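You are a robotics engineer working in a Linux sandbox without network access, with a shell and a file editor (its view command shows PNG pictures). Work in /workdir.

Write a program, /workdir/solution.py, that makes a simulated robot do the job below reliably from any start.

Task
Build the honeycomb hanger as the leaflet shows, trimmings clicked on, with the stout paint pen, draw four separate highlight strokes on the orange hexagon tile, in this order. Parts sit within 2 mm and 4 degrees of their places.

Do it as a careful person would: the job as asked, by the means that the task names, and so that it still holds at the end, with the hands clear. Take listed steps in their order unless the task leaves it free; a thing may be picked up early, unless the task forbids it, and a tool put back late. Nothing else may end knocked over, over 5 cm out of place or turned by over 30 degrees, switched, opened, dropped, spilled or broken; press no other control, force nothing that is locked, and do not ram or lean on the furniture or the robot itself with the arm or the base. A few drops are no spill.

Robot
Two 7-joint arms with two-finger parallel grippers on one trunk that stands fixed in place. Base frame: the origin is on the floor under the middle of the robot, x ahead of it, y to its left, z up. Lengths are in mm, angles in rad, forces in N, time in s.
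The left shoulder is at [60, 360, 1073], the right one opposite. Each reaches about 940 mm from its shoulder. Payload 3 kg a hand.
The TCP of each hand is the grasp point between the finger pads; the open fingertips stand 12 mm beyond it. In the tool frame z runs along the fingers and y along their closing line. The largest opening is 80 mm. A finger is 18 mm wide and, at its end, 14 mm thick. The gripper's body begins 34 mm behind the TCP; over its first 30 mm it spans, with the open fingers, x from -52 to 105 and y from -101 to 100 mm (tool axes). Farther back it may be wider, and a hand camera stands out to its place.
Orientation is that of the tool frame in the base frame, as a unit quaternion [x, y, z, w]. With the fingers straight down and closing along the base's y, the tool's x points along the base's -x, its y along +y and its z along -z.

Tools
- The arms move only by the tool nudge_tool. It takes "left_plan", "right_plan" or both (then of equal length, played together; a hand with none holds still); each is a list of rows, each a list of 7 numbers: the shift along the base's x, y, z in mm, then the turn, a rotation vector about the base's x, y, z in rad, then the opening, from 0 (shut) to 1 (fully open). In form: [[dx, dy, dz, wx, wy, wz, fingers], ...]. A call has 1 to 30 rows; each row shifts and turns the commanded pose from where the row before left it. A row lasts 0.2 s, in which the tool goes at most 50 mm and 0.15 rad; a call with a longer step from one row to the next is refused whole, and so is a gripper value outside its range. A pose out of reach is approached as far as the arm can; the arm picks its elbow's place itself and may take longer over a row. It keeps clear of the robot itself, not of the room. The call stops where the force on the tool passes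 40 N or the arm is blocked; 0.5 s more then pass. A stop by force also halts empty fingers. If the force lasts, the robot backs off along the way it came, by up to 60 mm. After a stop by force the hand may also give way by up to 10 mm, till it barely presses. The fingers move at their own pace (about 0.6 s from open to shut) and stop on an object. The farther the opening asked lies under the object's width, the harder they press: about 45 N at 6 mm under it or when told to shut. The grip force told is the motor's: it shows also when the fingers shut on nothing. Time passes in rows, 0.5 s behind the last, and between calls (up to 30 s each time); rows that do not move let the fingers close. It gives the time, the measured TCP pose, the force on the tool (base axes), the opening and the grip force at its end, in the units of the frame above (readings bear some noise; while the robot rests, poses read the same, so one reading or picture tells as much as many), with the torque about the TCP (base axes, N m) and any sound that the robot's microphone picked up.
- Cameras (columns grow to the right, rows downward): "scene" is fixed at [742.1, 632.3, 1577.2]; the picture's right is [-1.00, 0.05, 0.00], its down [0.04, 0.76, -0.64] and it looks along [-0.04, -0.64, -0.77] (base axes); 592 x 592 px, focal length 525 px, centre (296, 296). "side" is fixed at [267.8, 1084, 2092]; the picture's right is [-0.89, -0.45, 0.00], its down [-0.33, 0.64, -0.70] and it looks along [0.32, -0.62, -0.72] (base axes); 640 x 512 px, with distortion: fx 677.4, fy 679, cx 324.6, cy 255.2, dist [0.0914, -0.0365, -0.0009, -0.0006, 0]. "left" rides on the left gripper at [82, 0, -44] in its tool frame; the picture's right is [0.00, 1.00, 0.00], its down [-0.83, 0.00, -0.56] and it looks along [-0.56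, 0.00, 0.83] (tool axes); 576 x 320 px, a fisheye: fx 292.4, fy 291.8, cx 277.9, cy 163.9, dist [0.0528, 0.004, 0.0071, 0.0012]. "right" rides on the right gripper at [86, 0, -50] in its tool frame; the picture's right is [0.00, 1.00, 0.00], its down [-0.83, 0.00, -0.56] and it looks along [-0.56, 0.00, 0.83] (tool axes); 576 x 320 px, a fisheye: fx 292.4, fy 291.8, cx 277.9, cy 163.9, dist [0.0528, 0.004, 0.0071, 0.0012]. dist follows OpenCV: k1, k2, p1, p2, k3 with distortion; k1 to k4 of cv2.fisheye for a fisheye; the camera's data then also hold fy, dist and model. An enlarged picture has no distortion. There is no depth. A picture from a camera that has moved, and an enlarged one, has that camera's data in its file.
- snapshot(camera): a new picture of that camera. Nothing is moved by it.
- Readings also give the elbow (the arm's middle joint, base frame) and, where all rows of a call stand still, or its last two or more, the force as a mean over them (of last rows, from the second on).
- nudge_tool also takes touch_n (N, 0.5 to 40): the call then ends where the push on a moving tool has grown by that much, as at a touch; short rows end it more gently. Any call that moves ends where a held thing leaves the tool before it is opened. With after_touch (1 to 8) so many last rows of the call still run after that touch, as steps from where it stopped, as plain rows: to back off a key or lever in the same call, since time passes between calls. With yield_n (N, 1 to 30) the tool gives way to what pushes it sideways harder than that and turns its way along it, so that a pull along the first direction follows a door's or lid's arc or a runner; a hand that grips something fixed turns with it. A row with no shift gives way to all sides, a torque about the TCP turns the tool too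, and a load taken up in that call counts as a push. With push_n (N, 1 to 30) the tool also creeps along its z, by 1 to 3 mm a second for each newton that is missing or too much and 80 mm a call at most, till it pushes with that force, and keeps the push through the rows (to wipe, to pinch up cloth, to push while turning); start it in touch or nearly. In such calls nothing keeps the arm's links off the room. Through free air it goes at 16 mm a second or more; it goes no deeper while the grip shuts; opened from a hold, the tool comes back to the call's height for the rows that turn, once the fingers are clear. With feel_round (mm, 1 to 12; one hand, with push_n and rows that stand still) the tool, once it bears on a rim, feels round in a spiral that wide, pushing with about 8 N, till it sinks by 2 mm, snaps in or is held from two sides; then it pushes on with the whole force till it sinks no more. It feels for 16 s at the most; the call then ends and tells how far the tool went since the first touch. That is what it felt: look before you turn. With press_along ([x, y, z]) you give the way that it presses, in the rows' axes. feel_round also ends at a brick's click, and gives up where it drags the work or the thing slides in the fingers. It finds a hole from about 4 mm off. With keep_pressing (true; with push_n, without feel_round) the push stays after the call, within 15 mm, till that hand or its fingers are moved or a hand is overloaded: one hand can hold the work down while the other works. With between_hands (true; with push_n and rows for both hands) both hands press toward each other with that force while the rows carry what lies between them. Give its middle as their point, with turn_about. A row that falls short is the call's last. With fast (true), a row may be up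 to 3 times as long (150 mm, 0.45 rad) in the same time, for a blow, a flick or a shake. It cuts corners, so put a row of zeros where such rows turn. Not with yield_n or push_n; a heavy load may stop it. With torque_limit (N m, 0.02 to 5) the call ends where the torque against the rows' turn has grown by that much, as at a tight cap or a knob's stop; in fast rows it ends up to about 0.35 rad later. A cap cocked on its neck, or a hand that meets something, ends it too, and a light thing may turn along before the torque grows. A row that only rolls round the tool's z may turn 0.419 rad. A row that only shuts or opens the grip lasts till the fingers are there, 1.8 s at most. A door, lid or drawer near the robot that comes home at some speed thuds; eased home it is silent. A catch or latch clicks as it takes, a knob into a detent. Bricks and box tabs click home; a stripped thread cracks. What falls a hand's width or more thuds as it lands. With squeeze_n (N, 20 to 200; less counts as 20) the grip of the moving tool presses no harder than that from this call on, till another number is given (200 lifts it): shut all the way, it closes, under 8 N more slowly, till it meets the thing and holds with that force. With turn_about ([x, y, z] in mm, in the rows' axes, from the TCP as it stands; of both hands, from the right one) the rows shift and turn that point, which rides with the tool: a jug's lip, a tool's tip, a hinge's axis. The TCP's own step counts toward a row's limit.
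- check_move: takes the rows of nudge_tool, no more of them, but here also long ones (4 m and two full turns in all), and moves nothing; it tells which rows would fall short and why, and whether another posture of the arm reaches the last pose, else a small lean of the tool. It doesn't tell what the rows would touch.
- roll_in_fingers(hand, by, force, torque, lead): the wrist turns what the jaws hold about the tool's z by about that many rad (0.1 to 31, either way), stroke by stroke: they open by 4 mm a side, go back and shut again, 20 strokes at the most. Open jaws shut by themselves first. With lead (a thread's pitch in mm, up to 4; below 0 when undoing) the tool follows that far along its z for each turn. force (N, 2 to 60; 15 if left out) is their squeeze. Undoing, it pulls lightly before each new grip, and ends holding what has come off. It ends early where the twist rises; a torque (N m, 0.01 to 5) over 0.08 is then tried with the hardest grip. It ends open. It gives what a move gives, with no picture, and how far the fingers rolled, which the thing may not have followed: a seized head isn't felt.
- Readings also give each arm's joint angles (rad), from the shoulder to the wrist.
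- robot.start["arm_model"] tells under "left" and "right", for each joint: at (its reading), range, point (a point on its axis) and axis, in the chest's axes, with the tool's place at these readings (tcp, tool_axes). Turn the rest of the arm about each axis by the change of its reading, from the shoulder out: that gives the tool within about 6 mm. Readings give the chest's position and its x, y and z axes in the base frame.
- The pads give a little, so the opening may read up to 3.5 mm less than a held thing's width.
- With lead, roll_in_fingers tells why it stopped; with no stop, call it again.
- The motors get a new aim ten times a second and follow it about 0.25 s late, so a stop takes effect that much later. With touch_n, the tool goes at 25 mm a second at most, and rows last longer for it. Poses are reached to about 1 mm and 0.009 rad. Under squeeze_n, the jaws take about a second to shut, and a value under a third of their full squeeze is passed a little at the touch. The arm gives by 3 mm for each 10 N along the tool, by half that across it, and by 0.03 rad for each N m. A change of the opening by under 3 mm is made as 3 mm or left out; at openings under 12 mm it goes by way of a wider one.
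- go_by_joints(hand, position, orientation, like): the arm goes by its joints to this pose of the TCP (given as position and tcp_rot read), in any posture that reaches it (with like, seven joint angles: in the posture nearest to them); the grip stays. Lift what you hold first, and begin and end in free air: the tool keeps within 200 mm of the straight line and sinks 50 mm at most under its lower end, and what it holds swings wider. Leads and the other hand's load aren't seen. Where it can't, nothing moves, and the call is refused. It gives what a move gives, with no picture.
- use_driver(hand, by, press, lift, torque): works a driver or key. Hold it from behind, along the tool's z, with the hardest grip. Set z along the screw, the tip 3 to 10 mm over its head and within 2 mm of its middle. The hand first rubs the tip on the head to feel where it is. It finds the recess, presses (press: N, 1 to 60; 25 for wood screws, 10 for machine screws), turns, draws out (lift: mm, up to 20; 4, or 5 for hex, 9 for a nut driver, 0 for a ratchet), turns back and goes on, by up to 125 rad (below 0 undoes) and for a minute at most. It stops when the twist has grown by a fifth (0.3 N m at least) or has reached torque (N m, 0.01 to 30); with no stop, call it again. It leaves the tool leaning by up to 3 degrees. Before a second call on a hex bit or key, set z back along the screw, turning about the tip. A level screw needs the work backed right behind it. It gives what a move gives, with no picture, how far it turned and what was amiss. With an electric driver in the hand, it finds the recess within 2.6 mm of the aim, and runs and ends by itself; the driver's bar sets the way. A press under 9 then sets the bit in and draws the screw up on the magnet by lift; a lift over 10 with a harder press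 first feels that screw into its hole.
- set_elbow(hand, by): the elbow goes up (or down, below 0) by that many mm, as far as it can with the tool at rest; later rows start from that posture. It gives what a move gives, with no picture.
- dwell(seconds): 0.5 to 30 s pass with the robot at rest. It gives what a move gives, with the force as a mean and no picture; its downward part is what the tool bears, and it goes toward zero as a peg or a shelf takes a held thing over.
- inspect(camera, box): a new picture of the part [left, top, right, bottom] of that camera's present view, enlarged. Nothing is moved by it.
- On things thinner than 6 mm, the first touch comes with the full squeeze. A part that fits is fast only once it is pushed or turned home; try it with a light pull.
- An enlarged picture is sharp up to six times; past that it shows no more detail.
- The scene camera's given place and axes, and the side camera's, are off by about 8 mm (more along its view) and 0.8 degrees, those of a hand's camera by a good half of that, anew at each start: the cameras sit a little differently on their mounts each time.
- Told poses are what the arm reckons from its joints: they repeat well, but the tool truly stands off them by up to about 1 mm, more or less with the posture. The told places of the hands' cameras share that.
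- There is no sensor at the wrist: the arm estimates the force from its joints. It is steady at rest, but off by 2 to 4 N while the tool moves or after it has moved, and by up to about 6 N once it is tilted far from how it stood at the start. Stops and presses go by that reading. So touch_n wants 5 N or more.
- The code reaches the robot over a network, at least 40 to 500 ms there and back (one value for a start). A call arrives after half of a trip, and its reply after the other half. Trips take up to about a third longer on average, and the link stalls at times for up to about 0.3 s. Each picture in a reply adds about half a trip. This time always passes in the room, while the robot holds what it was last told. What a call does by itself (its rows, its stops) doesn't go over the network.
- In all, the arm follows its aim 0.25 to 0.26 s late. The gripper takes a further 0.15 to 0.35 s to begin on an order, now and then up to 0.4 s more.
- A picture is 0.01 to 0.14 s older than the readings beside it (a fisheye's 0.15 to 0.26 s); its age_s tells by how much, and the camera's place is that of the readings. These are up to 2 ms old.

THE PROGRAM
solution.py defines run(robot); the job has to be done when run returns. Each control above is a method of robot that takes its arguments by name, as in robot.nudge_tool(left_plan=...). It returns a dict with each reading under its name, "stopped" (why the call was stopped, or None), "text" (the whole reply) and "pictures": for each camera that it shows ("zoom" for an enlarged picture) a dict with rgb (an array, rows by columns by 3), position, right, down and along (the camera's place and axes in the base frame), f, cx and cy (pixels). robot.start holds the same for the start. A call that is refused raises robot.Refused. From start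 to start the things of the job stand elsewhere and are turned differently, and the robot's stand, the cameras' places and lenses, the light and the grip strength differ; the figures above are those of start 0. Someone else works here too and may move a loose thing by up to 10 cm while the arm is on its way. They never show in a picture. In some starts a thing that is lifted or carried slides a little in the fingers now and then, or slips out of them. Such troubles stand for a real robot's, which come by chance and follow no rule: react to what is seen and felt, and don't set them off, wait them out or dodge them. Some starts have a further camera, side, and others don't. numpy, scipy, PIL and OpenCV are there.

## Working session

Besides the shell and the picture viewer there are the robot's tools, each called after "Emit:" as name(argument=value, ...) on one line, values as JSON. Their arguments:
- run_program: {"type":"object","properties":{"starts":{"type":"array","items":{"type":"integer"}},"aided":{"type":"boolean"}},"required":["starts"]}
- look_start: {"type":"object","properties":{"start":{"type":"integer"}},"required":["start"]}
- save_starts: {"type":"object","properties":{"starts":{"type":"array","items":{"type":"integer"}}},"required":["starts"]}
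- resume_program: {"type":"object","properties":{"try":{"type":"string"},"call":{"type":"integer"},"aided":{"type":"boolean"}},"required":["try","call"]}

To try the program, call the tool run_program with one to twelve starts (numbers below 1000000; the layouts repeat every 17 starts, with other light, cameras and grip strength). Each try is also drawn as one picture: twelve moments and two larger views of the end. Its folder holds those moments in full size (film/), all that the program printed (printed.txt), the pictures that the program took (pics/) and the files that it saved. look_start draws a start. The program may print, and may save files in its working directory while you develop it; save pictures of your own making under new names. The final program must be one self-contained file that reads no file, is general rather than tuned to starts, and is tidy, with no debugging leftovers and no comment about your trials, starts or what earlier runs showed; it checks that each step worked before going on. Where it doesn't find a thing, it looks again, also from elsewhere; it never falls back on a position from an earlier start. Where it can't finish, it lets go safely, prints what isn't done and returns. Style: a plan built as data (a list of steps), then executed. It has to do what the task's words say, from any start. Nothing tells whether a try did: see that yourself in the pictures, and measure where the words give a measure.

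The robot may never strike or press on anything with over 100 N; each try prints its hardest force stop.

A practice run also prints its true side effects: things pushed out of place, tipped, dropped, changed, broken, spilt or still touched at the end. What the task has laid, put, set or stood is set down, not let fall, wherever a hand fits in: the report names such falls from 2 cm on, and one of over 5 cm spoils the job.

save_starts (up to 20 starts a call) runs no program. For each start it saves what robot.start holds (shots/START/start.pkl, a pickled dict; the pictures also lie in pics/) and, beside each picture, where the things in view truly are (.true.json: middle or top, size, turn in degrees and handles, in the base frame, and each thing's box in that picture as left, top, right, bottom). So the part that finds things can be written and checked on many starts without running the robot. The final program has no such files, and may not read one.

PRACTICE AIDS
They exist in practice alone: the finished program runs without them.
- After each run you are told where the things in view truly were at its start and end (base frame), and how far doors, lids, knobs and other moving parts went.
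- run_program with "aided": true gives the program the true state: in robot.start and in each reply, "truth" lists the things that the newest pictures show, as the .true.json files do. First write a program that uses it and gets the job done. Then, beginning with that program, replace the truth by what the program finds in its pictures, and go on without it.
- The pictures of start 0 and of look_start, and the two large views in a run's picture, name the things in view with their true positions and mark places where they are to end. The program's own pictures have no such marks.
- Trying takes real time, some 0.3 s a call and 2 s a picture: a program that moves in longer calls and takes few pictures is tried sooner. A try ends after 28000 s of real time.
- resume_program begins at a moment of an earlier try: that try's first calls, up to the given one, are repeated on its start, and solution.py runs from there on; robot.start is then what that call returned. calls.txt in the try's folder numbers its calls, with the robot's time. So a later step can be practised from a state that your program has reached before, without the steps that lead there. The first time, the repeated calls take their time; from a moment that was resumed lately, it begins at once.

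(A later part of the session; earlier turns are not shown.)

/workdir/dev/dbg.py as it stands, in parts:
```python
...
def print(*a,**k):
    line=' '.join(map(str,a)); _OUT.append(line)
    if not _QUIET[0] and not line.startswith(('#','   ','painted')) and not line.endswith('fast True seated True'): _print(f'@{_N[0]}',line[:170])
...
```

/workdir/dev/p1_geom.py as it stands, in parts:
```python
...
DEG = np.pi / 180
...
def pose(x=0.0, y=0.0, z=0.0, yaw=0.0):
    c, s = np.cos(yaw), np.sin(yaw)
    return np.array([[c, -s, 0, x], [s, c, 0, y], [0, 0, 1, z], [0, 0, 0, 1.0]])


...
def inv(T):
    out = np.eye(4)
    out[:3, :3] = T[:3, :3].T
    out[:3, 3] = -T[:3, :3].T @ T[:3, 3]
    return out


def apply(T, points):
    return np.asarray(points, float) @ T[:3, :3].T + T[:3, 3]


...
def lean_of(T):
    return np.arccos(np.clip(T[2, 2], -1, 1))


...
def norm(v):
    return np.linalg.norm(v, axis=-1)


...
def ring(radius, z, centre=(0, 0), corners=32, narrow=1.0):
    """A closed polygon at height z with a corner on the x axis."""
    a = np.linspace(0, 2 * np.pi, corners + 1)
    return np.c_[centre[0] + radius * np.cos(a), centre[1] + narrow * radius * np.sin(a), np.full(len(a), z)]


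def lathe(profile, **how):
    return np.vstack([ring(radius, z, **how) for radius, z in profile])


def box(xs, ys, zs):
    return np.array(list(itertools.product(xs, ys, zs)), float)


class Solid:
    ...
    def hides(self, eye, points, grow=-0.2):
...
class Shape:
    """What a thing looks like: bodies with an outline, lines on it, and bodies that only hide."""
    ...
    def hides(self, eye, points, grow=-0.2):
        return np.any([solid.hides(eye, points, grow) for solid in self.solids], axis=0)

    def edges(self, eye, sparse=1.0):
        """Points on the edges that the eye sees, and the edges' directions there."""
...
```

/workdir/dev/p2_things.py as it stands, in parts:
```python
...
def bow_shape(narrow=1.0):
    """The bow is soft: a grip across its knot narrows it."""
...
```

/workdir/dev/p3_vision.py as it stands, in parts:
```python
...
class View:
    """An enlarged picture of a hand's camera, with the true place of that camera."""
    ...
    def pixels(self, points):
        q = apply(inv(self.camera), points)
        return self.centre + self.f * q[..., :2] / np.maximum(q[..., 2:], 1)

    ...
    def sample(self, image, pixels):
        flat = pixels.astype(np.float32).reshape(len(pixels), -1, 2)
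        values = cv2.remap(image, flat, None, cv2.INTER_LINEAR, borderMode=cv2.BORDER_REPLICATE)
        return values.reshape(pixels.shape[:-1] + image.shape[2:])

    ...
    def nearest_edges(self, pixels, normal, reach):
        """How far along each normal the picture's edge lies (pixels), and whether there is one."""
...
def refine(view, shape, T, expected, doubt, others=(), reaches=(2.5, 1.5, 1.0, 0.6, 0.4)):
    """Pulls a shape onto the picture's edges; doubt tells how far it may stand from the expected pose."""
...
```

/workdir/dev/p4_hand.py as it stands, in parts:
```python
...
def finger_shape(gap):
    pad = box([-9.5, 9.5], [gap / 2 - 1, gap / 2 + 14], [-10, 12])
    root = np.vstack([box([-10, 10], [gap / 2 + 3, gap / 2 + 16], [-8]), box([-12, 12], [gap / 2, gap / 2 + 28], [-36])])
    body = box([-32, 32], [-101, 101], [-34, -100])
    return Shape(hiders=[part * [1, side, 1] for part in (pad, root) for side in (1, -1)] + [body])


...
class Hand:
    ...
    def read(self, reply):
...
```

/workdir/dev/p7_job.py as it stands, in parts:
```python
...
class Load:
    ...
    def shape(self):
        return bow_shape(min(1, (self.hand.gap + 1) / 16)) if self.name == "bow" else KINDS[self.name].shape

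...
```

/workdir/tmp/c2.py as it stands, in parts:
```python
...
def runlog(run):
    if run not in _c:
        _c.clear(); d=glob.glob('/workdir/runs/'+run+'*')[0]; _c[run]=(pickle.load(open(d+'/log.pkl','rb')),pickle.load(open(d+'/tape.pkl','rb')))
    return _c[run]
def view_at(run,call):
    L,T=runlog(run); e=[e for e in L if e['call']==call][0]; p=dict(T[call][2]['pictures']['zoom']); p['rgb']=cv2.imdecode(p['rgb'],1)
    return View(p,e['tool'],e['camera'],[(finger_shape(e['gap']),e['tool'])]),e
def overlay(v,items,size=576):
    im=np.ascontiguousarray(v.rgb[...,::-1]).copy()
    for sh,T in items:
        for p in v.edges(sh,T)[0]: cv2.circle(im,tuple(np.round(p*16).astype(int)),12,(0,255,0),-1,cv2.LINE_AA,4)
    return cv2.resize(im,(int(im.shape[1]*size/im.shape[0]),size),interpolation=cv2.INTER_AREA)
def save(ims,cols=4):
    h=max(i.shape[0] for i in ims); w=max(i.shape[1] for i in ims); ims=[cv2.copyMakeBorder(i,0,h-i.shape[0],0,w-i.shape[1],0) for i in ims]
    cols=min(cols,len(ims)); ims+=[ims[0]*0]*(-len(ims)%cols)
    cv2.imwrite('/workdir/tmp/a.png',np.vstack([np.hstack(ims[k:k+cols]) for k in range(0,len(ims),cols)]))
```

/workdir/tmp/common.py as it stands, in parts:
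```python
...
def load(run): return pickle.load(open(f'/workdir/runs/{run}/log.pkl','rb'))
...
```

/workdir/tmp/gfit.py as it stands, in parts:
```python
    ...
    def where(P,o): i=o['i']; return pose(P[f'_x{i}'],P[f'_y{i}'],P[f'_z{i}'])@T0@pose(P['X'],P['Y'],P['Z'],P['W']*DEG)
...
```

Emit:
run_program(starts=[36,41,34,35,37,38], aided=true)

```text
start 36: the program ran to its end; ended at 364 s after 199 calls; force stops 0; side effects: none; picture: runs/026_start36/film.png
truly, at the start (base frame, mm): honeycomb frame middle [819.0, -60.0, 753.0], turned -97.0 degrees; teal hexagon tile middle [620.0, -8.0, 747.0], turned -45.0 degrees; orange hexagon tile middle [753.0, 401.0, 747.0], turned -147.0 degrees; white hexagon tile middle [601.0, 146.0, 747.0], turned -109.0 degrees; red bead middle [762.0, 266.0, 747.0], turned -141.0 degrees; small sunflower middle [697.0, 207.0, 747.0], turned -112.0 degrees; gingham bow middle [658.0, -138.0, 748.0], turned 22.0 degrees; resin bee middle [682.0, 296.0, 747.0], turned -14.0 degrees; stout paint pen middle [781.0, -257.0, 811.0], turned -129.0 degrees; pen stand middle [780.0, -257.0, 763.0], turned -129.0 degrees
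truly, at the end (base frame, mm): honeycomb frame middle [728.0, 58.0, 753.0], turned -97.0 degrees; teal hexagon tile middle [620.0, -8.0, 747.0], turned -45.0 degrees; orange hexagon tile middle [676.0, 64.0, 753.0], turned -97.0 degrees; white hexagon tile middle [637.0, 94.0, 759.0], turned -126.0 degrees; red bead middle [762.0, 266.0, 747.0], turned -141.0 degrees; small sunflower middle [697.0, 207.0, 747.0], turned -112.0 degrees; gingham bow middle [658.0, -138.0, 748.0], turned 22.0 degrees; resin bee middle [682.0, 296.0, 747.0], turned -14.0 degrees; stout paint pen middle [781.0, -257.0, 811.0], turned -129.0 degrees
@62 lay the white tile into the frame: the left hand did not get there (stopped in row 10 (left hand): the held thing left the tool; the commanded pose is now the measured on
@64 lay the white tile into the frame: the white tile slipped out of the fingers
@110 lay the white tile into the frame: not found: white tile
@154 lay the white tile into the frame: not found: white tile
@198 lay the white tile into the frame: not found: white tile
@199 not done: lay the white tile into the frame; lay the teal tile into the frame; click the red bead on; click the sunflower on; click the bee on; click the bow on; draw str

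start 41: the program ran to its end; ended at 487 s after 289 calls; force stops 0; side effects: none; picture: runs/026_start41/film.png
truly, at the start (base frame, mm): honeycomb frame middle [825.0, 7.0, 753.0], turned 106.0 degrees; teal hexagon tile middle [710.0, -186.0, 747.0], turned -179.0 degrees; orange hexagon tile middle [678.0, 357.0, 747.0], turned 9.0 degrees; white hexagon tile middle [590.0, 174.0, 747.0], turned -35.0 degrees; red bead middle [628.0, 71.0, 747.0], turned 104.0 degrees; small sunflower middle [596.0, -50.0, 747.0], turned -125.0 degrees; gingham bow middle [681.0, -273.0, 748.0], turned 115.0 degrees; resin bee middle [712.0, 222.0, 747.0], turned -131.0 degrees; stout paint pen middle [832.0, -304.0, 811.0], turned -66.0 degrees; pen stand middle [831.0, -305.0, 763.0], turned -66.0 degrees
truly, at the end (base frame, mm): honeycomb frame middle [697.0, 33.0, 753.0], turned 106.0 degrees; teal hexagon tile middle [732.0, -19.0, 753.0], turned 166.0 degrees; orange hexagon tile middle [748.0, 48.0, 753.0], turned 106.0 degrees; white hexagon tile middle [699.0, 95.0, 753.0], turned -14.0 degrees; red bead middle [727.0, 41.0, 767.0], turned 110.0 degrees; small sunflower middle [699.0, 95.0, 768.0], turned -107.0 degrees; gingham bow middle [684.0, 29.0, 768.0], turned 106.0 degrees; resin bee middle [732.0, -19.0, 768.0], turned 105.0 degrees; stout paint pen middle [832.0, -304.0, 812.0], turned -62.0 degrees
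@289 done

start 34: the program ran to its end; ended at 606 s after 327 calls; force stops 0; side effects: none; picture: runs/026_start34/film.png
truly, at the start (base frame, mm): honeycomb frame middle [775.0, 27.0, 753.0], turned -138.0 degrees; teal hexagon tile middle [808.0, -454.0, 747.0], turned 72.0 degrees; orange hexagon tile middle [672.0, 268.0, 747.0], turned -52.0 degrees; white hexagon tile middle [856.0, 298.0, 747.0], turned -22.0 degrees; red bead middle [839.0, 191.0, 747.0], turned 76.0 degrees; small sunflower middle [808.0, -161.0, 747.0], turned -70.0 degrees; gingham bow middle [929.0, -320.0, 748.0], turned 37.0 degrees; resin bee middle [736.0, 346.0, 747.0], turned 31.0 degrees; stout paint pen middle [820.0, -326.0, 811.0], turned -100.0 degrees
truly, at the end (base frame, mm): honeycomb frame middle [698.0, -31.0, 753.0], turned -126.0 degrees; teal hexagon tile middle [717.0, 28.0, 753.0], turned 54.0 degrees; orange hexagon tile middle [655.0, 0.0, 753.0], turned -125.0 degrees; white hexagon tile middle [648.0, -67.0, 753.0], turned -6.0 degrees; red bead middle [673.0, -13.0, 767.0], turned 71.0 degrees; small sunflower middle [648.0, -67.0, 768.0], turned -53.0 degrees; gingham bow middle [709.0, -39.0, 768.0], turned -126.0 degrees; resin bee middle [717.0, 28.0, 768.0], turned -123.0 degrees; stout paint pen middle [818.0, -327.0, 812.0], turned -146.0 degrees
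@327 done

start 35: the program ran to its end; ended at 459 s after 285 calls; force stops 0; side effects: none; picture: runs/026_start35/film.png
truly, at the start (base frame, mm): honeycomb frame middle [743.0, 27.0, 753.0], turned -82.0 degrees; teal hexagon tile middle [648.0, -302.0, 747.0], turned 93.0 degrees; orange hexagon tile middle [692.0, 266.0, 747.0], turned 164.0 degrees; white hexagon tile middle [761.0, 362.0, 747.0], turned 64.0 degrees; red bead middle [718.0, 190.0, 747.0], turned -65.0 degrees; small sunflower middle [790.0, -200.0, 747.0], turned 29.0 degrees; gingham bow middle [702.0, -134.0, 748.0], turned 16.0 degrees; resin bee middle [823.0, 241.0, 747.0], turned 120.0 degrees; stout paint pen middle [816.0, -307.0, 811.0], turned -78.0 degrees; pen stand middle [816.0, -308.0, 763.0], turned -78.0 degrees
truly, at the end (base frame, mm): honeycomb frame middle [702.0, 2.0, 753.0], turned -81.0 degrees; teal hexagon tile middle [674.0, 57.0, 753.0], turned 99.0 degrees; orange hexagon tile middle [649.0, -7.0, 753.0], turned -81.0 degrees; white hexagon tile middle [692.0, -59.0, 753.0], turned 39.0 degrees; red bead middle [671.0, -3.0, 767.0], turned -67.0 degrees; small sunflower middle [692.0, -59.0, 768.0], turned 63.0 degrees; gingham bow middle [715.0, 4.0, 768.0], turned -81.0 degrees; resin bee middle [673.0, 57.0, 768.0], turned -81.0 degrees; stout paint pen middle [817.0, -307.0, 812.0], turned -83.0 degrees
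@285 done

start 37: the program ran to its end; ended at 465 s after 287 calls; force stops 0; side effects: none; picture: runs/026_start37/film.png
truly, at the start (base frame, mm): honeycomb frame middle [822.0, -57.0, 753.0], turned -84.0 degrees; teal hexagon tile middle [762.0, -263.0, 747.0], turned 76.0 degrees; orange hexagon tile middle [682.0, 139.0, 747.0], turned -151.0 degrees; white hexagon tile middle [893.0, 158.0, 747.0], turned 109.0 degrees; red bead middle [630.0, -46.0, 747.0], turned 42.0 degrees; small sunflower middle [658.0, -259.0, 747.0], turned 66.0 degrees; gingham bow middle [849.0, -272.0, 748.0], turned 86.0 degrees; resin bee middle [644.0, -139.0, 747.0], turned 62.0 degrees; stout paint pen middle [822.0, -380.0, 811.0], turned -103.0 degrees
truly, at the end (base frame, mm): honeycomb frame middle [746.0, -85.0, 753.0], turned -96.0 degrees; teal hexagon tile middle [734.0, -25.0, 753.0], turned 84.0 degrees; orange hexagon tile middle [694.0, -80.0, 753.0], turned -96.0 degrees; white hexagon tile middle [721.0, -142.0, 753.0], turned 84.0 degrees; red bead middle [716.0, -82.0, 767.0], turned 27.0 degrees; small sunflower middle [721.0, -142.0, 768.0], turned 84.0 degrees; gingham bow middle [760.0, -87.0, 768.0], turned -96.0 degrees; resin bee middle [734.0, -25.0, 768.0], turned -96.0 degrees; stout paint pen middle [823.0, -380.0, 812.0], turned -103.0 degrees
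@287 done

start 38: the program ran to its end; ended at 775 s after 426 calls; force stops 0; side effects: none; picture: runs/026_start38/film.png
truly, at the start (base frame, mm): honeycomb frame middle [781.0, 107.0, 753.0], turned -2.0 degrees; teal hexagon tile middle [713.0, -60.0, 747.0], turned 51.0 degrees; orange hexagon tile middle [911.0, 321.0, 747.0], turned -70.0 degrees; white hexagon tile middle [725.0, 315.0, 747.0], turned -73.0 degrees; red bead middle [772.0, 498.0, 747.0], turned 178.0 degrees; small sunflower middle [862.0, -81.0, 747.0], turned -36.0 degrees; gingham bow middle [618.0, -61.0, 748.0], turned 0.0 degrees; resin bee middle [805.0, 359.0, 747.0], turned -53.0 degrees; stout paint pen middle [697.0, -262.0, 811.0], turned -109.0 degrees; pen stand middle [696.0, -262.0, 763.0], turned -109.0 degrees
truly, at the end (base frame, mm): honeycomb frame middle [657.0, 79.0, 753.0], turned -14.0 degrees; teal hexagon tile middle [595.0, 74.0, 753.0], turned 46.0 degrees; orange hexagon tile middle [645.0, 27.0, 753.0], turned -14.0 degrees; white hexagon tile middle [710.0, 46.0, 753.0], turned -74.0 degrees; red bead middle [649.0, 49.0, 767.0], turned 139.0 degrees; small sunflower middle [710.0, 46.0, 768.0], turned -13.0 degrees; gingham bow middle [660.0, 92.0, 768.0], turned -13.0 degrees; resin bee middle [595.0, 75.0, 768.0], turned -14.0 degrees; stout paint pen middle [763.0, -138.0, 748.0], turned -132.0 degrees; pen stand middle [696.0, -262.0, 763.0], turned -109.0 degrees
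truly, parts that move: top drawer tower drawer slides from 0 (shut) to 304 (open) mm: 0 at the start, 0 to 0 on the way, 0 at the end
@278 put the pen back: the right hand did not get there (stopped in row 11 (right hand): the held thing left the tool; the commanded pose is now the measured one)
@318 put the pen back: not found: pen
@353 put the pen back: not found: pen
@389 put the pen back: not found: pen
@425 put the pen back: not found: pen
@426 not done: put the pen back; put the pen stand back
```

```bash
cd /workdir; grep -E "^#(5[6-9]|6[0-5]) " runs/026_start36/debug.txt | cut -c1-190; echo; grep -E "^#(27[4-9]|28[0-1]) " runs/026_start38/debug.txt | cut -c1-190; for r in 026_start36 026_start38; do python3 - <<E
import pickle
T=pickle.load(open('runs/$r/tape.pkl','rb'))
for k,(n,a,r) in enumerate(T):
    if r.get('stopped') and 'left the tool' in r['stopped']: print(k, [l for l in r['text'].split('\n') if not l.startswith(('truth','left_','right_','chest'))]); import numpy as np; print(np.round(list(a.values())[0],2)[:14,:3].tolist())
E
done; ls runs/026_start38/film
```

```text
#56 L26 sight<take<fetch l white q0.99 n351 [600.1 146.1 740.1] yaw10.3 lean0.2 d1.3 err(fwd,left,up) [-0.67 -0.64  0.07] -0.7 0.2s
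#57 t92 take<fetch<mount l 1r  -> [600.  145.7 789.4] [-49.5   0.2] gap 68.3 0 F [-0.1 -0.9 -0.5]  
#58 t94 take<fetch<mount l 9r {'touch_n': 10} -> [599.6 146.2 759.2] [-49.5   0.2] gap 68.3 0 F [-0.5 -0.2  0.9]  
#59 L27 sight<take<fetch l white q0.93 n351 [599.7 146.5 740. ] yaw10.4 lean0.3 d0.6 err(fwd,left,up) [-1.24 -0.62  0.02] -0.6 0.1s
#60 t96 grip<take<fetch l 5r  -> [599.5 146.3 759.1] [-49.9   0.2] gap 54.6 34 F [-0.1 -0.4  0.9]  
#61 L28 measure_load<take_up<fetch l white q0.93 n272 [599.9 145.9 739.8] yaw10.3 lean0.2 d0.7 err(fwd,left,up) [ 0.05 -0.16 -0.17] 0.3 0.1s
#62 t99 carry<mount<attempt l 15r  -> [667.9  62.  800.9] [-42.3   0.3] gap 44.5 0 F [-0.5  0.1 -0.5] the held thing left the tool; the commanded pose is now the  
#63 t102 carry<set_down<clear_hands l 11r  -> [599.8 146.3 774.8] [-49.7   0. ] gap 0.0 26 F [ 0.  -1.   1.1]  
#64 t105 lower<set_down<clear_hands l 12r {'touch_n': 8} -> [600.4 145.6 751.9] [-49.7   0.1] gap 0.0 26 F [-1.3 -1.1  4. ]  
#65 t108 clear_hands<attempt<run l 11r  -> [599.8 147.  914. ] [-49.7   0.1] gap 0.0 26 F [-1.  -0.6  0.3]  

#274 t485 view_tile<draw<attempt r 7r  -> [645.8  35.7 889. ] [75.8 -0.9] gap 15.0 30 F [-1.4 -0.4  0.1]  
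#275 L94 measure_load<view_tile<draw r pen q0.89 n270 [645.2  35.4 785.1] yaw-4.0 lean0.4 d0.2 err(fwd,left,up) [-0.78  0.61  1.07] 0.0 0.1s
#276 L95 sight<sight_frame<view_tile r frame q0.93 n251 [652.3  61.2 740.9] yaw-13.9 lean0.4 d0.7 err(fwd,left,up) [0.92 0.23 0.9 ] 0.1 0.2s
#277 L96 view_tile<draw<attempt r orange q1.00 n208 [644.6  28.1 746.6] yaw-13.4 lean0.6 d0.5 err(fwd,left,up) [1.   0.64 0.65] 0.6 0.1s
#278 t489 carry<return_pen<attempt r 20r  -> [ 717.  -124.4  894.9] [67.8 -0.3] gap 0.0 23 F [0.2 0.5 0.5] the held thing left the tool; the commanded pose is now the  
#279 t490 clear_hands<attempt<run r 2r  -> [ 717.  -124.2  915.6] [67.7 -0.4] gap 0.0 23 F [-1.   0.5 -1. ]  
#280 t494 travel<overlook<search r 12r  -> [ 620.  -150.9 1090.6] [-0.   0.1] gap 80.0 0 F [-0.3  0.1  0. ]  
62 ['t: 99.2', "left joints allow a turn about the tool's z of: [3.84, -2.793]", 'stopped in row 10 (left hand): the held thing left the tool; the commanded pose is now the measured one']
[[0.0, 0.0, 13.9], [0.0, 0.0, 13.9], [0.0, 0.0, 13.9], [14.96, -5.55, 0.0], [14.96, -5.55, 0.0], [8.89, -16.74, 0.0], [8.89, -16.74, 0.0], [8.89, -16.74, 0.0], [8.89, -16.74, 0.0], [8.89, -16.74, 0.0], [8.89, -16.74, 0.0], [8.89, -16.74, 0.0], [8.89, -16.74, 0.0], [0.0, -0.0, -5.24]]
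278 ['t: 489.4', "right joints allow a turn about the tool's z of: [3.316, -3.142]", 'stopped in row 11 (right hand): the held thing left the tool; the commanded pose is now the measured one']
[[0.0, 0.0, 0.0], [9.27, -16.96, 0.69], [9.27, -16.96, 0.69], [9.28, -16.96, 0.69], [9.27, -16.96, 0.69], [9.27, -16.96, 0.69], [9.28, -16.96, 0.69], [9.27, -16.96, 0.69], [9.27, -16.96, 0.69], [-2.35, -18.13, 0.65], [-2.35, -18.13, 0.65], [-2.35, -18.13, 0.65], [-2.35, -18.13, 0.65], [-2.35, -18.13, 0.65]]
00_0s.png
01_36s.png
02_62s.png
03_99s.png
04_126s.png
05_186s.png
06_240s.png
07_335s.png
08_414s.png
09_577s.png
10_677s.png
11_775s.png
```

```bash
cd /workdir; grep -E "overlook<search" runs/026_start36/debug.txt | head -4 | cut -c1-110;  grep -E "overlook<search" runs/026_start38/debug.txt | head -3 | cut -c1-110; cat > tmp/p2.py <<'E'
import pickle,numpy as np,cv2,sys,glob
ims=[]
for a in sys.argv[1:]:
    run,calls=a.split(':'); T=pickle.load(open(glob.glob('/workdir/runs/'+run+'*')[0]+'/tape.pkl','rb'))
    for k in calls.split(','):
        k=int(k)
        while T[k][0]!='inspect': k+=1
        i=cv2.imdecode(T[k][2]['pictures']['zoom']['rgb'],1)[...,::-1]; ims.append(cv2.resize(i,(int(i.shape[1]*480/i.shape[0]),480),interpolation=cv2.INTER_AREA))
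cv2.imwrite('/workdir/tmp/a.png',np.hstack(ims))
E
python3 tmp/p2.py 026_start36:67 026_start38:281
```

```text
#66 t111 travel<overlook<search l 10r  -> [ 619.8  150.4 1089.1] [0.1 0.1] gap 80.1 0 F [-0.3 -0.9 -1.1]  
#69 t115 travel<overlook<search l 10r  -> [ 620.   429.5 1089.8] [-0.  0.] gap 80.1 0 F [ 0.6 -0.4  0.7]  
#72 t121 travel<overlook<search r 10r  -> [ 619.6 -149.8 1089. ] [-0.2  0.2] gap 79.8 0 F [ 0.2  2.4 -0.6]  
#75 t126 travel<overlook<search r 10r  -> [ 620.5 -430.  1089.7] [0.2 0.2] gap 79.8 0 F [-0.5  1.5  0.3]  
#280 t494 travel<overlook<search r 12r  -> [ 620.  -150.9 1090.6] [-0.   0.1] gap 80.0 0 F [-0.3  0.1  0. ]  
#283 t500 travel<overlook<search l 10r  -> [ 620.4  150.7 1090.7] [0.2 0.1] gap 80.0 0 F [ 0.2 -1.5 -0.5]  
#286 t506 travel<overlook<search r 8r  -> [ 620.2 -429.2 1091.1] [ 0.1 -0.1] gap 80.0 0 F [ 0.   1.7 -2.2]  
```

View /workdir/tmp/a.png

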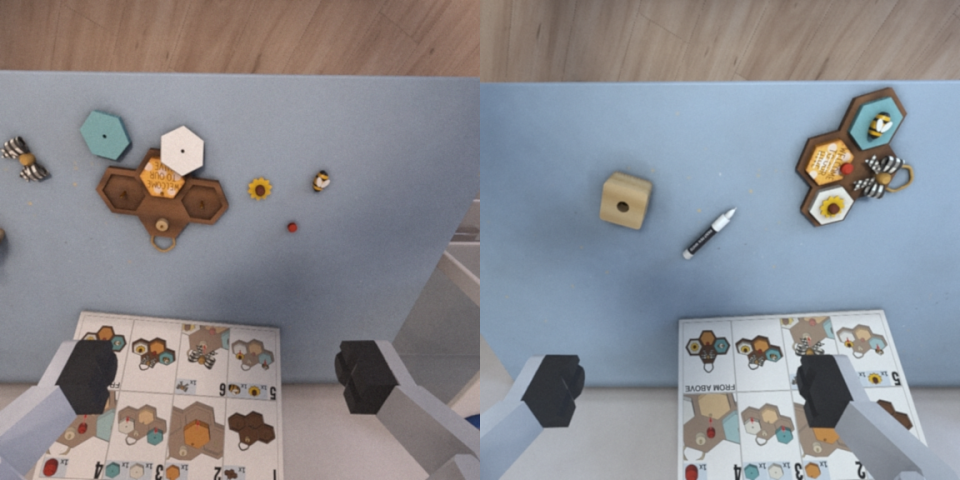

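```bash
cd /workdir
python3 - <<'E'
import pickle,numpy as np
T=pickle.load(open('runs/026_start36/tape.pkl','rb'))
print([t for t in T[67][2]['truth'] if 'white' in t['name']])
for j in T[0][2]['arm_model']['right'].items(): print(j[0], np.round(j[1],2).tolist())
T=pickle.load(open('runs/026_start38/tape.pkl','rb'))
print([t for t in T[281][2]['truth'] if 'paint pen' in t['name']])
E
for s in 34 35 37 41; do echo == $s; grep -E "shift<" runs/026_start$s/debug.txt | grep -E "grip<take|sight<shift" | cut -c1-150;  grep -E "grip<take<fetch_pen" runs/026_start$s/debug.txt | cut -c1-100; grep -c "lower<thread" runs/026_start$s/debug.txt; grep painted runs/026_start$s/debug.txt | cut -c9-19 | paste -sd' '; done
```

```text
[{'name': 'white hexagon tile', 'centre': [637.0, 94.0, 759.0], 'size': [64.0, 55.0, 14.0], 'yaw': -126.0, 'tilt': 28, 'foot_top_z': [740.0, 778.0]}]
at [0.26, -0.14, 0.09, 2.45, 0.02, 0.83, 0.34]
range [[-2.86, 2.86], [-1.73, 1.73], [-2.86, 2.86], [0.1, 3.04], [-2.86, 2.86], [-0.58, 3.12], [-3.65, 2.08]]
point [[60.0, -360.0, 0.0], [60.0, -360.0, 0.0], [18.2, -371.1, 313.0], [94.9, -342.8, 324.3], [414.3, -228.1, 126.7], [414.3, -228.1, 126.7], [497.3, -198.7, 19.7]]
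axis [[0.0, 0.0, 1.0], [-0.26, 0.97, 0.0], [-0.13, -0.04, 0.99], [-0.34, 0.94, -0.01], [0.7, 0.25, -0.67], [-0.33, 0.94, 0.0], [0.0, 0.0, -1.0]]
== 34
#35 L18 sight<shift<bring_frame l frame q0.94 n710 [680.4 -18.8 740.1] yaw-125.5 lean0.2 d0.9 err(fwd,left,up) [ 0.15 -0.04  0.07] 0.5 0.4s
#66 L28 sight<shift<fetch l white q0.87 n351 [784.9 300.1 740.2] yaw37.8 lean0.3 d0.9 err(fwd,left,up) [-1.05 -0.27  0.23] -0.2 0.2s
#117 L45 sight<shift<fetch l bead q0.98 n271 [784.4 199.5 739.5] yaw0.0 lean0.3 d0.7 err(fwd,left,up) [-0.68  0.24 -0.52] 0.0 0.1s
#207 L72 sight<shift<fetch r stand q1.00 n255 [ 788.7 -469.9  740.4] yaw34.1 lean0.2 d5.6 err(fwd,left,up) [ 1.17 -1.18  0.37] 0.1 0.3s
#218 L75 sight<shift<fetch r bow q0.85 n496 [ 786.4 -304.4  739.6] yaw-20.1 lean0.3 d3.6 err(fwd,left,up) [ 0.88 -0.26 -0.37] -0.1 0.5s
#326 L109 sight<shift<restore_stand r stand q0.97 n264 [ 817.5 -326.8  740.7] yaw27.6 lean0.1 d2.7 err(fwd,left,up) [1.41 0.47 0.72] -0.4 0.4s
#258 t474 grip<take<fetch_pen r 5r  -> [ 788.4 -470.2  853.7] [33.8 -0.1] gap 15.2 38 F [-0.2  0.1  
8
4.0 1.0 tou -4.0 1.0 to -12.0 1.0 t -20.0 1.0 t
== 35
#35 L18 sight<shift<bring_frame l frame q0.95 n665 [680.5  -0.3 739.7] yaw-81.5 lean0.1 d0.3 err(fwd,left,up) [-0.26  0.65 -0.3 ] 0.5 0.3s
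#149 L57 sight<shift<fetch l bee q0.96 n340 [785.3 249.  740.9] yaw29.2 lean0.5 d0.8 err(fwd,left,up) [-1.14  0.61  0.9 ] 0.2 0.1s
#187 L68 sight<shift<fetch r bow q0.84 n504 [ 707.5 -152.3  740.3] yaw-38.4 lean0.3 d4.3 err(fwd,left,up) [-0.06  0.79  0.29] -0.4 0.7s
#227 t362 grip<take<fetch_pen r 5r  -> [ 815.8 -306.7  853.2] [51.7 -0. ] gap 15.4 35 F [ 0.9 -1.1  
8
4.0 1.0 tou -4.0 1.0 to -12.0 1.0 t -20.0 1.0 t
== 37
#34 L18 sight<shift<bring_frame r frame q0.96 n682 [725.1 -80.3 740.6] yaw-95.8 lean0.1 d0.4 err(fwd,left,up) [ 0.72 -0.21  0.59] 0.2 0.5s
#65 L28 sight<shift<fetch l white q0.99 n351 [661.6  75.3 740.2] yaw49.5 lean0.1 d0.4 err(fwd,left,up) [-0.51 -0.36  0.16] 0.5 0.2s
#229 t369 grip<take<fetch_pen r 5r  -> [ 822.5 -379.1  853.6] [46.7 -0.2] gap 15.6 45 F [ 0.3 -0.7  
9
4.0 1.0 tou -4.0 1.0 to -12.0 1.0 t -20.0 1.0 t
== 41
#35 L18 sight<shift<bring_frame l frame q0.96 n698 [709.5  40.  740. ] yaw105.7 lean0.1 d0.4 err(fwd,left,up) [ 0.06 -1.14  0.05] -0.3 0.3s
#231 t381 grip<take<fetch_pen r 5r  -> [ 831.9 -305.2  854. ] [43.7 15. ] gap 15.3 38 F [ 0.1 -0.2  
11
4.0 1.0 tou -4.0 1.0 to -12.0 1.0 t -20.0 1.0 tTraceback (most recent call last):
  File "<stdin>", line 4, in <module>
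    return _wrapfunc(a, 'round', decimals=decimals, out=out)
    return _wrapit(obj, method, *args, **kwds)
    result = getattr(arr, method)(*args, **kwds)
numpy._core._exceptions._UFuncOutputCastingError: Cannot cast ufunc 'multiply' output from dtype('float64') to dtype('bool') with casting rule 'same_kind'
```

```bash
cd /workdir; for s in 34 35 37 38 41; do echo == $s; python3 - <<E
import re
L=open('runs/026_start$s/debug.txt').read().split('\n')
for k,l in enumerate(L):
    if 'lower<thread' in l and 'thread<mount' in L[k+1] and 'lower' not in L[k+1]:
        for m in L[k-7:k+1]:
            if 'approach<' not in m and ('q0' in m or 'q1' in m or 'miss' in m or 'lower' in m): print(re.sub(r' (sight<|measure_load<)\S+','',m)[:140])
E
done
```

```text
== 34
#228 L79 r bow q0.88 n325 [715.6 -46.1 778.2] yaw-125.8 lean1.2 d2.9 err(fwd,left,up) [-0.67  0.53  1.22] 0.2 0.1s
#229 L80 r frame q0.92 n191 [681.  -19.7 740.7] yaw-125.8 lean0.1 d1.0 err(fwd,left,up) [-0.27  0.34  0.7 ] 0.2 0.2s
   approach miss [-0.2  -0.39  0.19] [ 0.03 -0.08] held [ 2.14  0.25 16.57]
#233 t432 lower<thread<mount r 15r {'touch_n': 8} -> [718.1 -44.5 783.1] [54.1  1.2] gap 14.8 39 F [-0.2 -0.5 -0.2] TOUCH 
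== 35
#197 L72 r bow q0.88 n322 [723.6   3.5 779. ] yaw-80.7 lean0.1 d1.7 err(fwd,left,up) [-0.54  0.06  1.01] -0.7 0.1s
#198 L73 r frame q0.95 n142 [679.7  -2.1 740.7] yaw-81.6 lean0.2 d0.6 err(fwd,left,up) [0.89 0.05 0.74] -0.6 0.1s
   approach miss [-0.01  0.05  0.27] [ 0.16 -0.08] held [ 1.57  0.06 16.18]
#202 t323 lower<thread<mount r 15r {'touch_n': 8} -> [723.7   5.7 781.2] [98.5  0.2] gap 15.0 34 F [ 0.9 -0.4 -0.2] TOUCH 
== 37
#76 L32 r white q0.90 n271 [ 719.7 -137.   776.9] yaw24.4 lean0.1 d0.5 err(fwd,left,up) [ 0.95  0.36 -0.12] 0.4 0.1s
#77 L33 r frame q0.97 n246 [725.1 -80.6 740.2] yaw-95.8 lean0.0 d0.9 err(fwd,left,up) [-0.61 -0.34  0.16] 0.2 0.1s
   approach miss [0.02 0.28 0.32] [-0.28  0.14] held [-1.48 -0.07 19.91]
#81 t136 lower<thread<mount r 27r {'touch_n': 8} -> [ 719.1 -139.9  768.2] [83.8 -0.4] gap 54.4 44 F [ 0.  -1.1 -0.2] TOUCH 
#83 L34 r white q0.89 n271 [ 718.8 -139.   777.6] yaw23.9 lean0.3 d0.1 err(fwd,left,up) [ 0.93  0.31 -0.39] -0.1 0.1s
#84 L35 r frame q0.96 n240 [725.2 -80.9 740.3] yaw-96.0 lean0.1 d0.3 err(fwd,left,up) [ 0.16 -0.36  0.26] -0.0 0.1s
   approach miss [-0.27 -0.72  0.15] [-0.02  0.33] held [-1.42 -0.08 19.88]
#88 t147 lower<thread<mount r 27r {'touch_n': 8} -> [ 719.4 -141.4  768.7] [83.8 -0.1] gap 54.4 45 F [ 0.1 -0.1  0.6] TOUCH 
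== 38
#200 L72 l bow q0.84 n321 [661.2 102.3 778.9] yaw-14.4 lean0.6 d1.2 err(fwd,left,up) [-1.73 -0.45  0.9 ] 0.6 0.1s
#201 L73 l frame q0.89 n168 [652.5  59.7 740. ] yaw-14.0 lean0.3 d0.4 err(fwd,left,up) [ 0.05  0.45 -0.  ] -0.0 0.1s
   approach miss [-0.23 -0.13 -0.11] [-0.08  0.47] held [ 1.37 -0.25 15.8 ]
#205 t360 lower<thread<mount l 15r {'touch_n': 8} -> [664.1 102.2 780.9] [-13.4   0.6] gap 15.0 31 F [ 0.7 -1.6  1.5] TOUCH 
== 41
#45 L22 l orange q0.96 n272 [741.1  48.1 777.5] yaw105.6 lean0.2 d0.2 err(fwd,left,up) [-0.55 -0.69  0.49] 0.6 0.1s
#46 L23 l frame q0.95 n391 [709.3  39.  740.3] yaw105.7 lean0.2 d1.0 err(fwd,left,up) [-1.8  -0.04  0.31] -0.3 0.1s
   approach miss [ 0.25  0.62 -0.31] [-0.21  0.16] held [-0.25  0.07 19.21]
#50 t82 lower<thread<mount l 26r {'touch_n': 8} -> [742.6  48.2 767.8] [45.3  0.7] gap 54.4 37 F [ 0.7 -1.5  0.3] TOUCH 
#187 L69 r bow q0.75 n327 [673.5  20.7 779.2] yaw106.2 lean1.5 d4.7 err(fwd,left,up) [-5.64 -1.24  2.23] 0.2 0.1s
#187 L69 r bow q0.84 n325 [673.5  21.3 778.6] yaw106.3 lean3.2 d3.9 err(fwd,left,up) [-5.05 -1.42  1.61] 0.3 0.3s
#188 L70 r frame q0.91 n174 [715.4  35.6 739.8] yaw105.9 lean0.1 d1.6 err(fwd,left,up) [-1.63  0.65 -0.25] -0.1 0.1s
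   approach miss [-0.55 -0.59  1.2 ] [ 0.  -0.2] held [ 3.67 -0.63 16.6 ]
#192 t325 lower<thread<mount r 16r {'touch_n': 8} -> [672.2  26.6 784.6] [105.7   2. ] gap 14.3 37 F [-0.4 -0.1  1.3] TOUCH 
#194 L71 r bow q0.84 n332 [672.4  24.7 775.9] yaw105.8 lean1.1 d1.4 err(fwd,left,up) [-3.41 -0.73  1.93] -0.2 0.1s
#195 L72 r frame q0.91 n210 [715.6  35.6 739.9] yaw105.8 lean0.1 d0.3 err(fwd,left,up) [-1.67  0.4  -0.05] -0.2 0.1s
   approach miss [ 0.41 -0.06  0.31] [-0.  0.] held [ 2.49 -0.46 17.38]
#199 t332 lower<thread<mount r 15r {'touch_n': 8} -> [673.   25.7 784.5] [105.7   1.6] gap 14.6 38 F [-0.9  2.   1.8] TOUCH 
#201 L73 r bow q0.84 n331 [673.4  24.8 775.7] yaw105.7 lean0.9 d1.3 err(fwd,left,up) [-2.31 -1.02  0.69] -0.3 0.1s
#202 L74 r frame q0.94 n209 [715.5  35.5 739.8] yaw105.9 lean0.3 d0.2 err(fwd,left,up) [-1.72  0.54 -0.23] -0.1 0.1s
   approach miss [0.22 0.09 0.53] [ 0.37 -0.17] held [ 1.39 -0.34 18.08]
#206 t340 lower<thread<mount r 15r {'touch_n': 8} -> [672.7  25.6 784.5] [106.3   0.8] gap 14.6 38 F [-1.5  0.9  1.3] TOUCH 
```

```bash
cd /workdir/tmp; cat > b4.py <<'E'
from c2 import *
V=[]
for run in ('025_start42','026_start34','026_start35','026_start37','026_start38','026_start41'):
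    L,_=runlog(run); seen=set()
    for e in L:
        if e.get('name')=='bow' and 'truth' in e and e['call'] not in seen and not e['tag'].startswith('sight<pick') and not (6<e['gap']<13):
            seen.add(e['call']); v,e=view_at(run,e['call']); h=(inv(e['tool'])@e['pose'])[2,3]
            cls='held' if e['gap']<17 else 'low' if h<30 else 'hover'
            if e['tag'].startswith('seated'): continue
            V.append((cls,run,v,e))
pickle.dump([(c,r,v.rgb,v.f,v.centre,{k:e[k] for k in('tool','camera','gap','pose','truth','call')}) for c,r,v,e in V],open('bowviews.pkl','wb'))
print([c for c,*_ in V])
c,r,v,e=[x for x in V if x[0]=='held'][2]; c2,r2,v2,e2=[x for x in V if x[0]=='hover'][2]
big=lambda v:View(dict(rgb=cv2.resize(v.rgb,None,fx=1.6,fy=1.6,interpolation=cv2.INTER_CUBIC),f=v.f*1.6,cx=(v.centre[0]+.5)*1.6,cy=(v.centre[1]+.5)*1.6),v.tool,v.camera,v.hiders)
save([overlay(big(v),[(bow_shape(),e['pose'])],921)[130:800,130:850],overlay(big(v2),[(bow_shape(),e2['pose'])],921)[130:800,130:850]],2)
E
python3 b4.py
```

```text
['hover', 'hover', 'low', 'held', 'hover', 'hover', 'hover', 'low', 'hover', 'hover', 'low', 'held', 'held', 'hover', 'hover', 'hover', 'low', 'hover', 'hover', 'low', 'held', 'held', 'hover', 'hover', 'hover', 'low', 'held', 'hover', 'hover', 'hover', 'low', 'held', 'held', 'hover', 'hover', 'hover', 'low', 'held', 'held', 'held', 'held', 'hover']
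```

View /workdir/tmp/a.png

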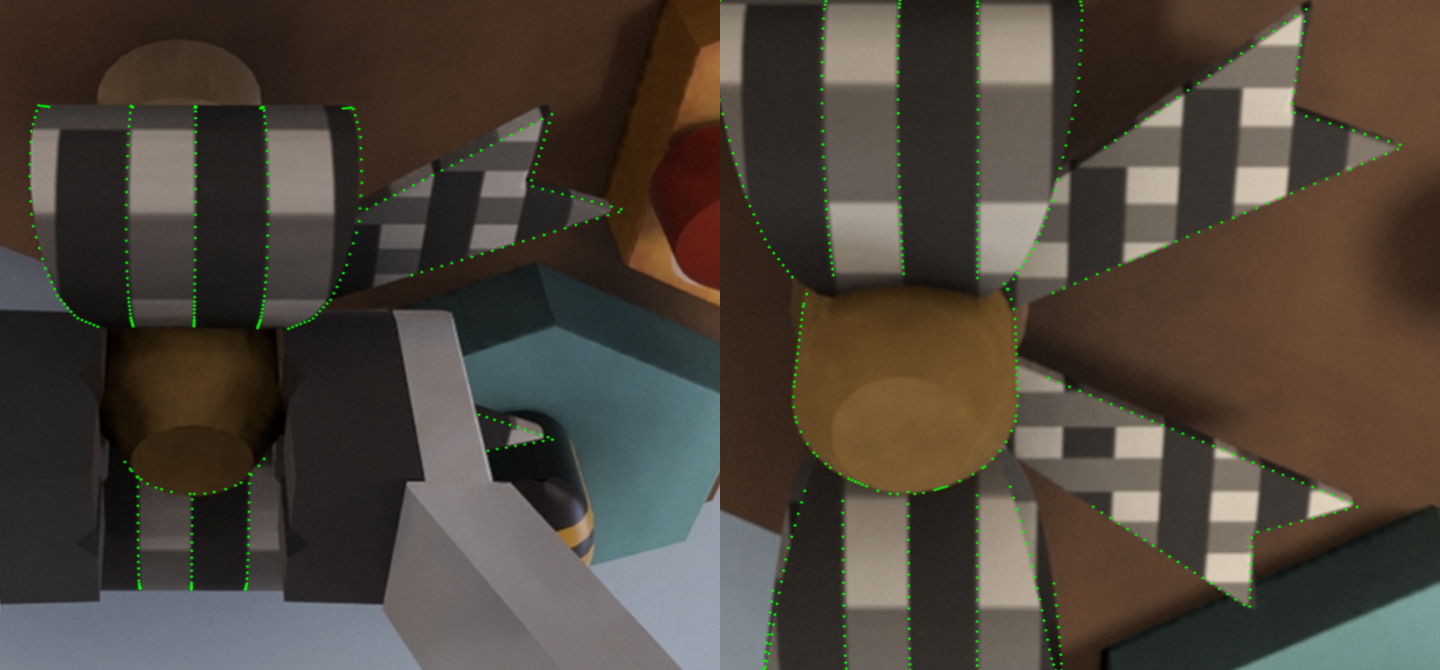

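```bash
cd /workdir/tmp; cat > b5.py <<'E'
from c2 import *
D=pickle.load(open('bowviews.pkl','rb')); V=[]
for c,r,rgb,f,ce,e in D:
    if c=='hover' and len([x for x in V if x[0]=='hover'])>=12: continue
    V.append([c,View(dict(rgb=rgb,f=f,cx=ce[0]+.5,cy=ce[1]+.5),e['tool'],e['camera'],[(finger_shape(e['gap']),e['tool'])]),e,e['pose'].copy()])
X=np.array([9, 13.5, 18, 22, 25.5, 27.8, 29, 28.4, 25.5]); Z=np.array([10.3, 12.85, 14.5, 15, 13.9, 12, 8.5, 5, 2]); H=np.array([7.6, 9.1, 10.1, 10.8, 11.6, 11.8, 12, 11.9, 11.5])
names=[f'x{k}' for k in range(9)]+[f'z{k}' for k in range(9)]+[f'h{k}' for k in range(9)]+'s t1 t2 t3 rk zk rt zt a1 b1 a2 b2 a3 b3 a4 b4 a5 b5 zz'.split()
p0=np.r_[X,Z,H,5,1.5,4,6.5,8.05,12.4,5.5,16,3.5,-10,16.15,-35.4,18.9,-27.1,26.75,-27.5,15.9,-14,3.8]
def mk(p):
    x,z,half=p[:9],p[9:18],p[18:27]; s,t1,t2,t3,rk,zk,rt,zt=p[27:35]; tail=np.c_[p[35:45].reshape(5,2),np.full(5,p[45])]
    knot=lathe([(rk,2),(rk,zk),(rt,zt)])
    lines=[np.c_[x,y+0*x,z] for y in (-s,0,s,half,-half)]
    loop=np.vstack(lines[3:]+[box([6],[-3,3],[7,9]),box([20],[-10,10],[1.2])])
    I=lambda a,t:np.interp(t,np.arange(9),a)
    lines+=[np.c_[x,y+0*x,z][4:] for y in (2*s,-2*s)]
    for t in (t1,t2,t3): lines+=[np.array([(I(x,t),a,I(z,t)+.15),(I(x,t),b,I(z,t)+.15)]) for a,b in ((-s,0),(s,min(2*s,I(half,t))))][:0]+[np.array([(I(x,t),a,I(z,t)),(I(x,t),b,I(z,t))]) for a,b in CROSS]
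    both=[np.array([side,1,1]) for side in (1,-1)]
    return Shape([knot],[np.array(l)*side for l in lines+[tail] for side in both]+[ring(rt,zt)],[loop*side for side in both],step=.9)
CROSS=[(-9,9)]
# where do cross edges lie along the profile?
out=[]
for c,v,e,T in V:
    if c=='hover': continue
    t=np.linspace(0,8,161); row=[]
    for side in (1,-1):
      for y in (-7.5,-2.5,2.5,7.5):
        P=apply(T,np.c_[side*np.interp(t,range(9),X),y+0*t,np.interp(t,range(9),Z)]); g=v.sample(v.tone,v.pixels(P)).mean(1)
        vis=~bow_shape().hides(apply(inv(T),v.camera[:3,3]),apply(inv(T),P)); d=np.abs(np.gradient(g))*vis
        pk=[round(t[k],1) for k in range(2,159) if d[k]==d[max(0,k-6):k+7].max() and d[k]>.04]
        if norm(P[80]-v.camera[:3,3])<norm(T[:3,3]-v.camera[:3,3]): row.append((side,y,[float(a) for a in pk]))
    out.append((c,row))
for o in out[:6]: print(o)
E
python3 b5.py
```

```text
('low', [(1, -7.5, [0.2, 2.0, 4.2, 6.2]), (1, -2.5, []), (1, 2.5, [0.3, 2.0, 4.2, 6.2, 6.9]), (1, 7.5, [6.2, 6.9])])
('held', [(1, -7.5, [2.0, 4.2, 6.2]), (1, -2.5, [7.0]), (1, 2.5, [1.0, 2.0, 4.2, 6.1]), (1, 7.5, [6.1])])
('low', [(1, -7.5, [0.2, 1.9, 4.2, 6.0]), (1, -2.5, []), (1, 2.5, [0.2, 1.9, 4.2, 6.0]), (1, 7.5, [6.0]), (-1, -7.5, [0.2, 1.9, 4.2, 5.1]), (-1, -2.5, [5.1])])
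('low', [(1, -7.5, [0.2, 2.0, 4.2, 6.2]), (1, -2.5, []), (1, 2.5, [0.2, 2.0, 4.2, 6.2, 6.9]), (1, 7.5, [6.2])])
('held', [(1, -7.5, [0.3, 2.0, 4.2, 6.2]), (1, -2.5, [7.0]), (1, 2.5, [0.2, 2.0, 4.2, 6.1]), (1, 7.5, [6.1, 7.0])])
('held', [(1, -7.5, [0.2, 2.0, 4.2, 6.2]), (1, -2.5, [7.0]), (1, 2.5, [2.0, 4.2, 6.1]), (1, 7.5, [6.1])])
```

```bash
cd /workdir/tmp; python3 - <<'E'
s=open('b5.py').read(); s=s[:s.index('CROSS=[(-9,9)]')].replace('5,1.5,4,6.5,','5,2,4.2,6.15,')
s+='''CROSS=[(-9.5,-5.3),(.3,4.7)]
def resid(p,data):
    pass
p=p0.copy()
def pinned(e,T):
    T=T.copy(); eye=e['camera'][:3,3]; z=e['truth'][2,3]
    if z!=740: z=z
    T[:3,3]=eye+(T[:3,3]-eye)*(z-eye[2])/(T[2,3]-eye[2]); return T
def cost(sh,v,T,reach=4):
    px,n,m,sc=v.edges(sh,T); o,f=v.nearest_edges(px,n,reach); o=o*sc
    return np.mean(np.where(f,.04*np.log1p(o**2/.04),.1))
def report(p):
    sh=mk(p); R={}
    for c,v,e,T in V:
        g=refine(v,sh,T,T,np.array([4,4,1.5,.012,.012,.1]),(),(1.2,.8,.6,.4,.4)); R.setdefault(c,[]).append((g.quality,g.pose[2,3]-e['truth'][2,3],lean_of(g.pose)/DEG))
    for c,r in R.items(): print(c,np.mean(r,0),np.std(r,0))
report(p)
for x in V: x[3]=pinned(x[2],x[3])
for st in (1,.6,.4,.25):
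    sh=mk(p)
    for x in V: x[3]=refine(x[1],sh,x[3],x[3],np.array([3,3,.01,.003,.003,.1]),(),(1,.6,.4)).pose
    W=V[::2] if st>.5 else V[1::2] if st>.3 else V
    tot=lambda p:(lambda sh:np.mean([cost(sh,v,T) for c,v,e,T in W]))(mk(p))
    best=tot(p)
    for k,nm in enumerate(names):
        d=st*(.1 if nm in('s','t1','t2','t3') else .4)
        for sg in (1,-1):
            moved=False
            for _ in range(3):
                q=p.copy(); q[k]+=sg*d; c=tot(q)
                if c<best-3e-5: best,p,moved=c,q,True
                else: break
            if moved: break
    print(best)
report(p); print(dict(zip(names,np.round(p,2).tolist()))); np.save('bowp.npy',p)
'''
open('b6.py','w').write(s)
E
time python3 b6.py
```

```text
hover [ 0.82 -0.78  0.33] [0.04 0.97 0.2 ]
low [ 0.84 -0.16  0.36] [0.01 0.33 0.08]
held [0.79 0.06 1.24] [0.02 0.74 0.77]
0.02546399717458047
0.024538521509348418
0.02527579208665208
0.024441285477549732
hover [ 0.87 -0.45  0.27] [0.04 0.79 0.15]
low [ 0.9  -0.28  0.2 ] [0.01 0.38 0.14]
held [ 0.88 -0.06  0.98] [0.02 0.73 0.75]
{'x0': 9.06, 'x1': 13.74, 'x2': 17.6, 'x3': 20.88, 'x4': 25.5, 'x5': 27.8, 'x6': 29.0, 'x7': 28.16, 'x8': 25.9, 'z0': 10.3, 'z1': 12.85, 'z2': 14.5, 'z3': 14.6, 'z4': 13.9, 'z5': 12.0, 'z6': 8.5, 'z7': 5.0, 'z8': 2.4, 'h0': 7.6, 'h1': 9.1, 'h2': 9.94, 'h3': 10.56, 'h4': 11.36, 'h5': 11.8, 'h6': 12.0, 'h7': 11.8, 'h8': 11.5, 's': 5.0, 't1': 2.0, 't2': 4.2, 't3': 6.19, 'rk': 8.05, 'zk': 12.4, 'rt': 5.1, 'zt': 16.64, 'a1': 3.5, 'b1': -10.0, 'a2': 16.15, 'b2': -35.0, 'a3': 18.9, 'b3': -27.1, 'a4': 26.75, 'b4': -27.5, 'a5': 15.9, 'b5': -14.0, 'zz': 3.8}
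real	0m52.330s
user	0m52.150s
sys	0m0.207s
```

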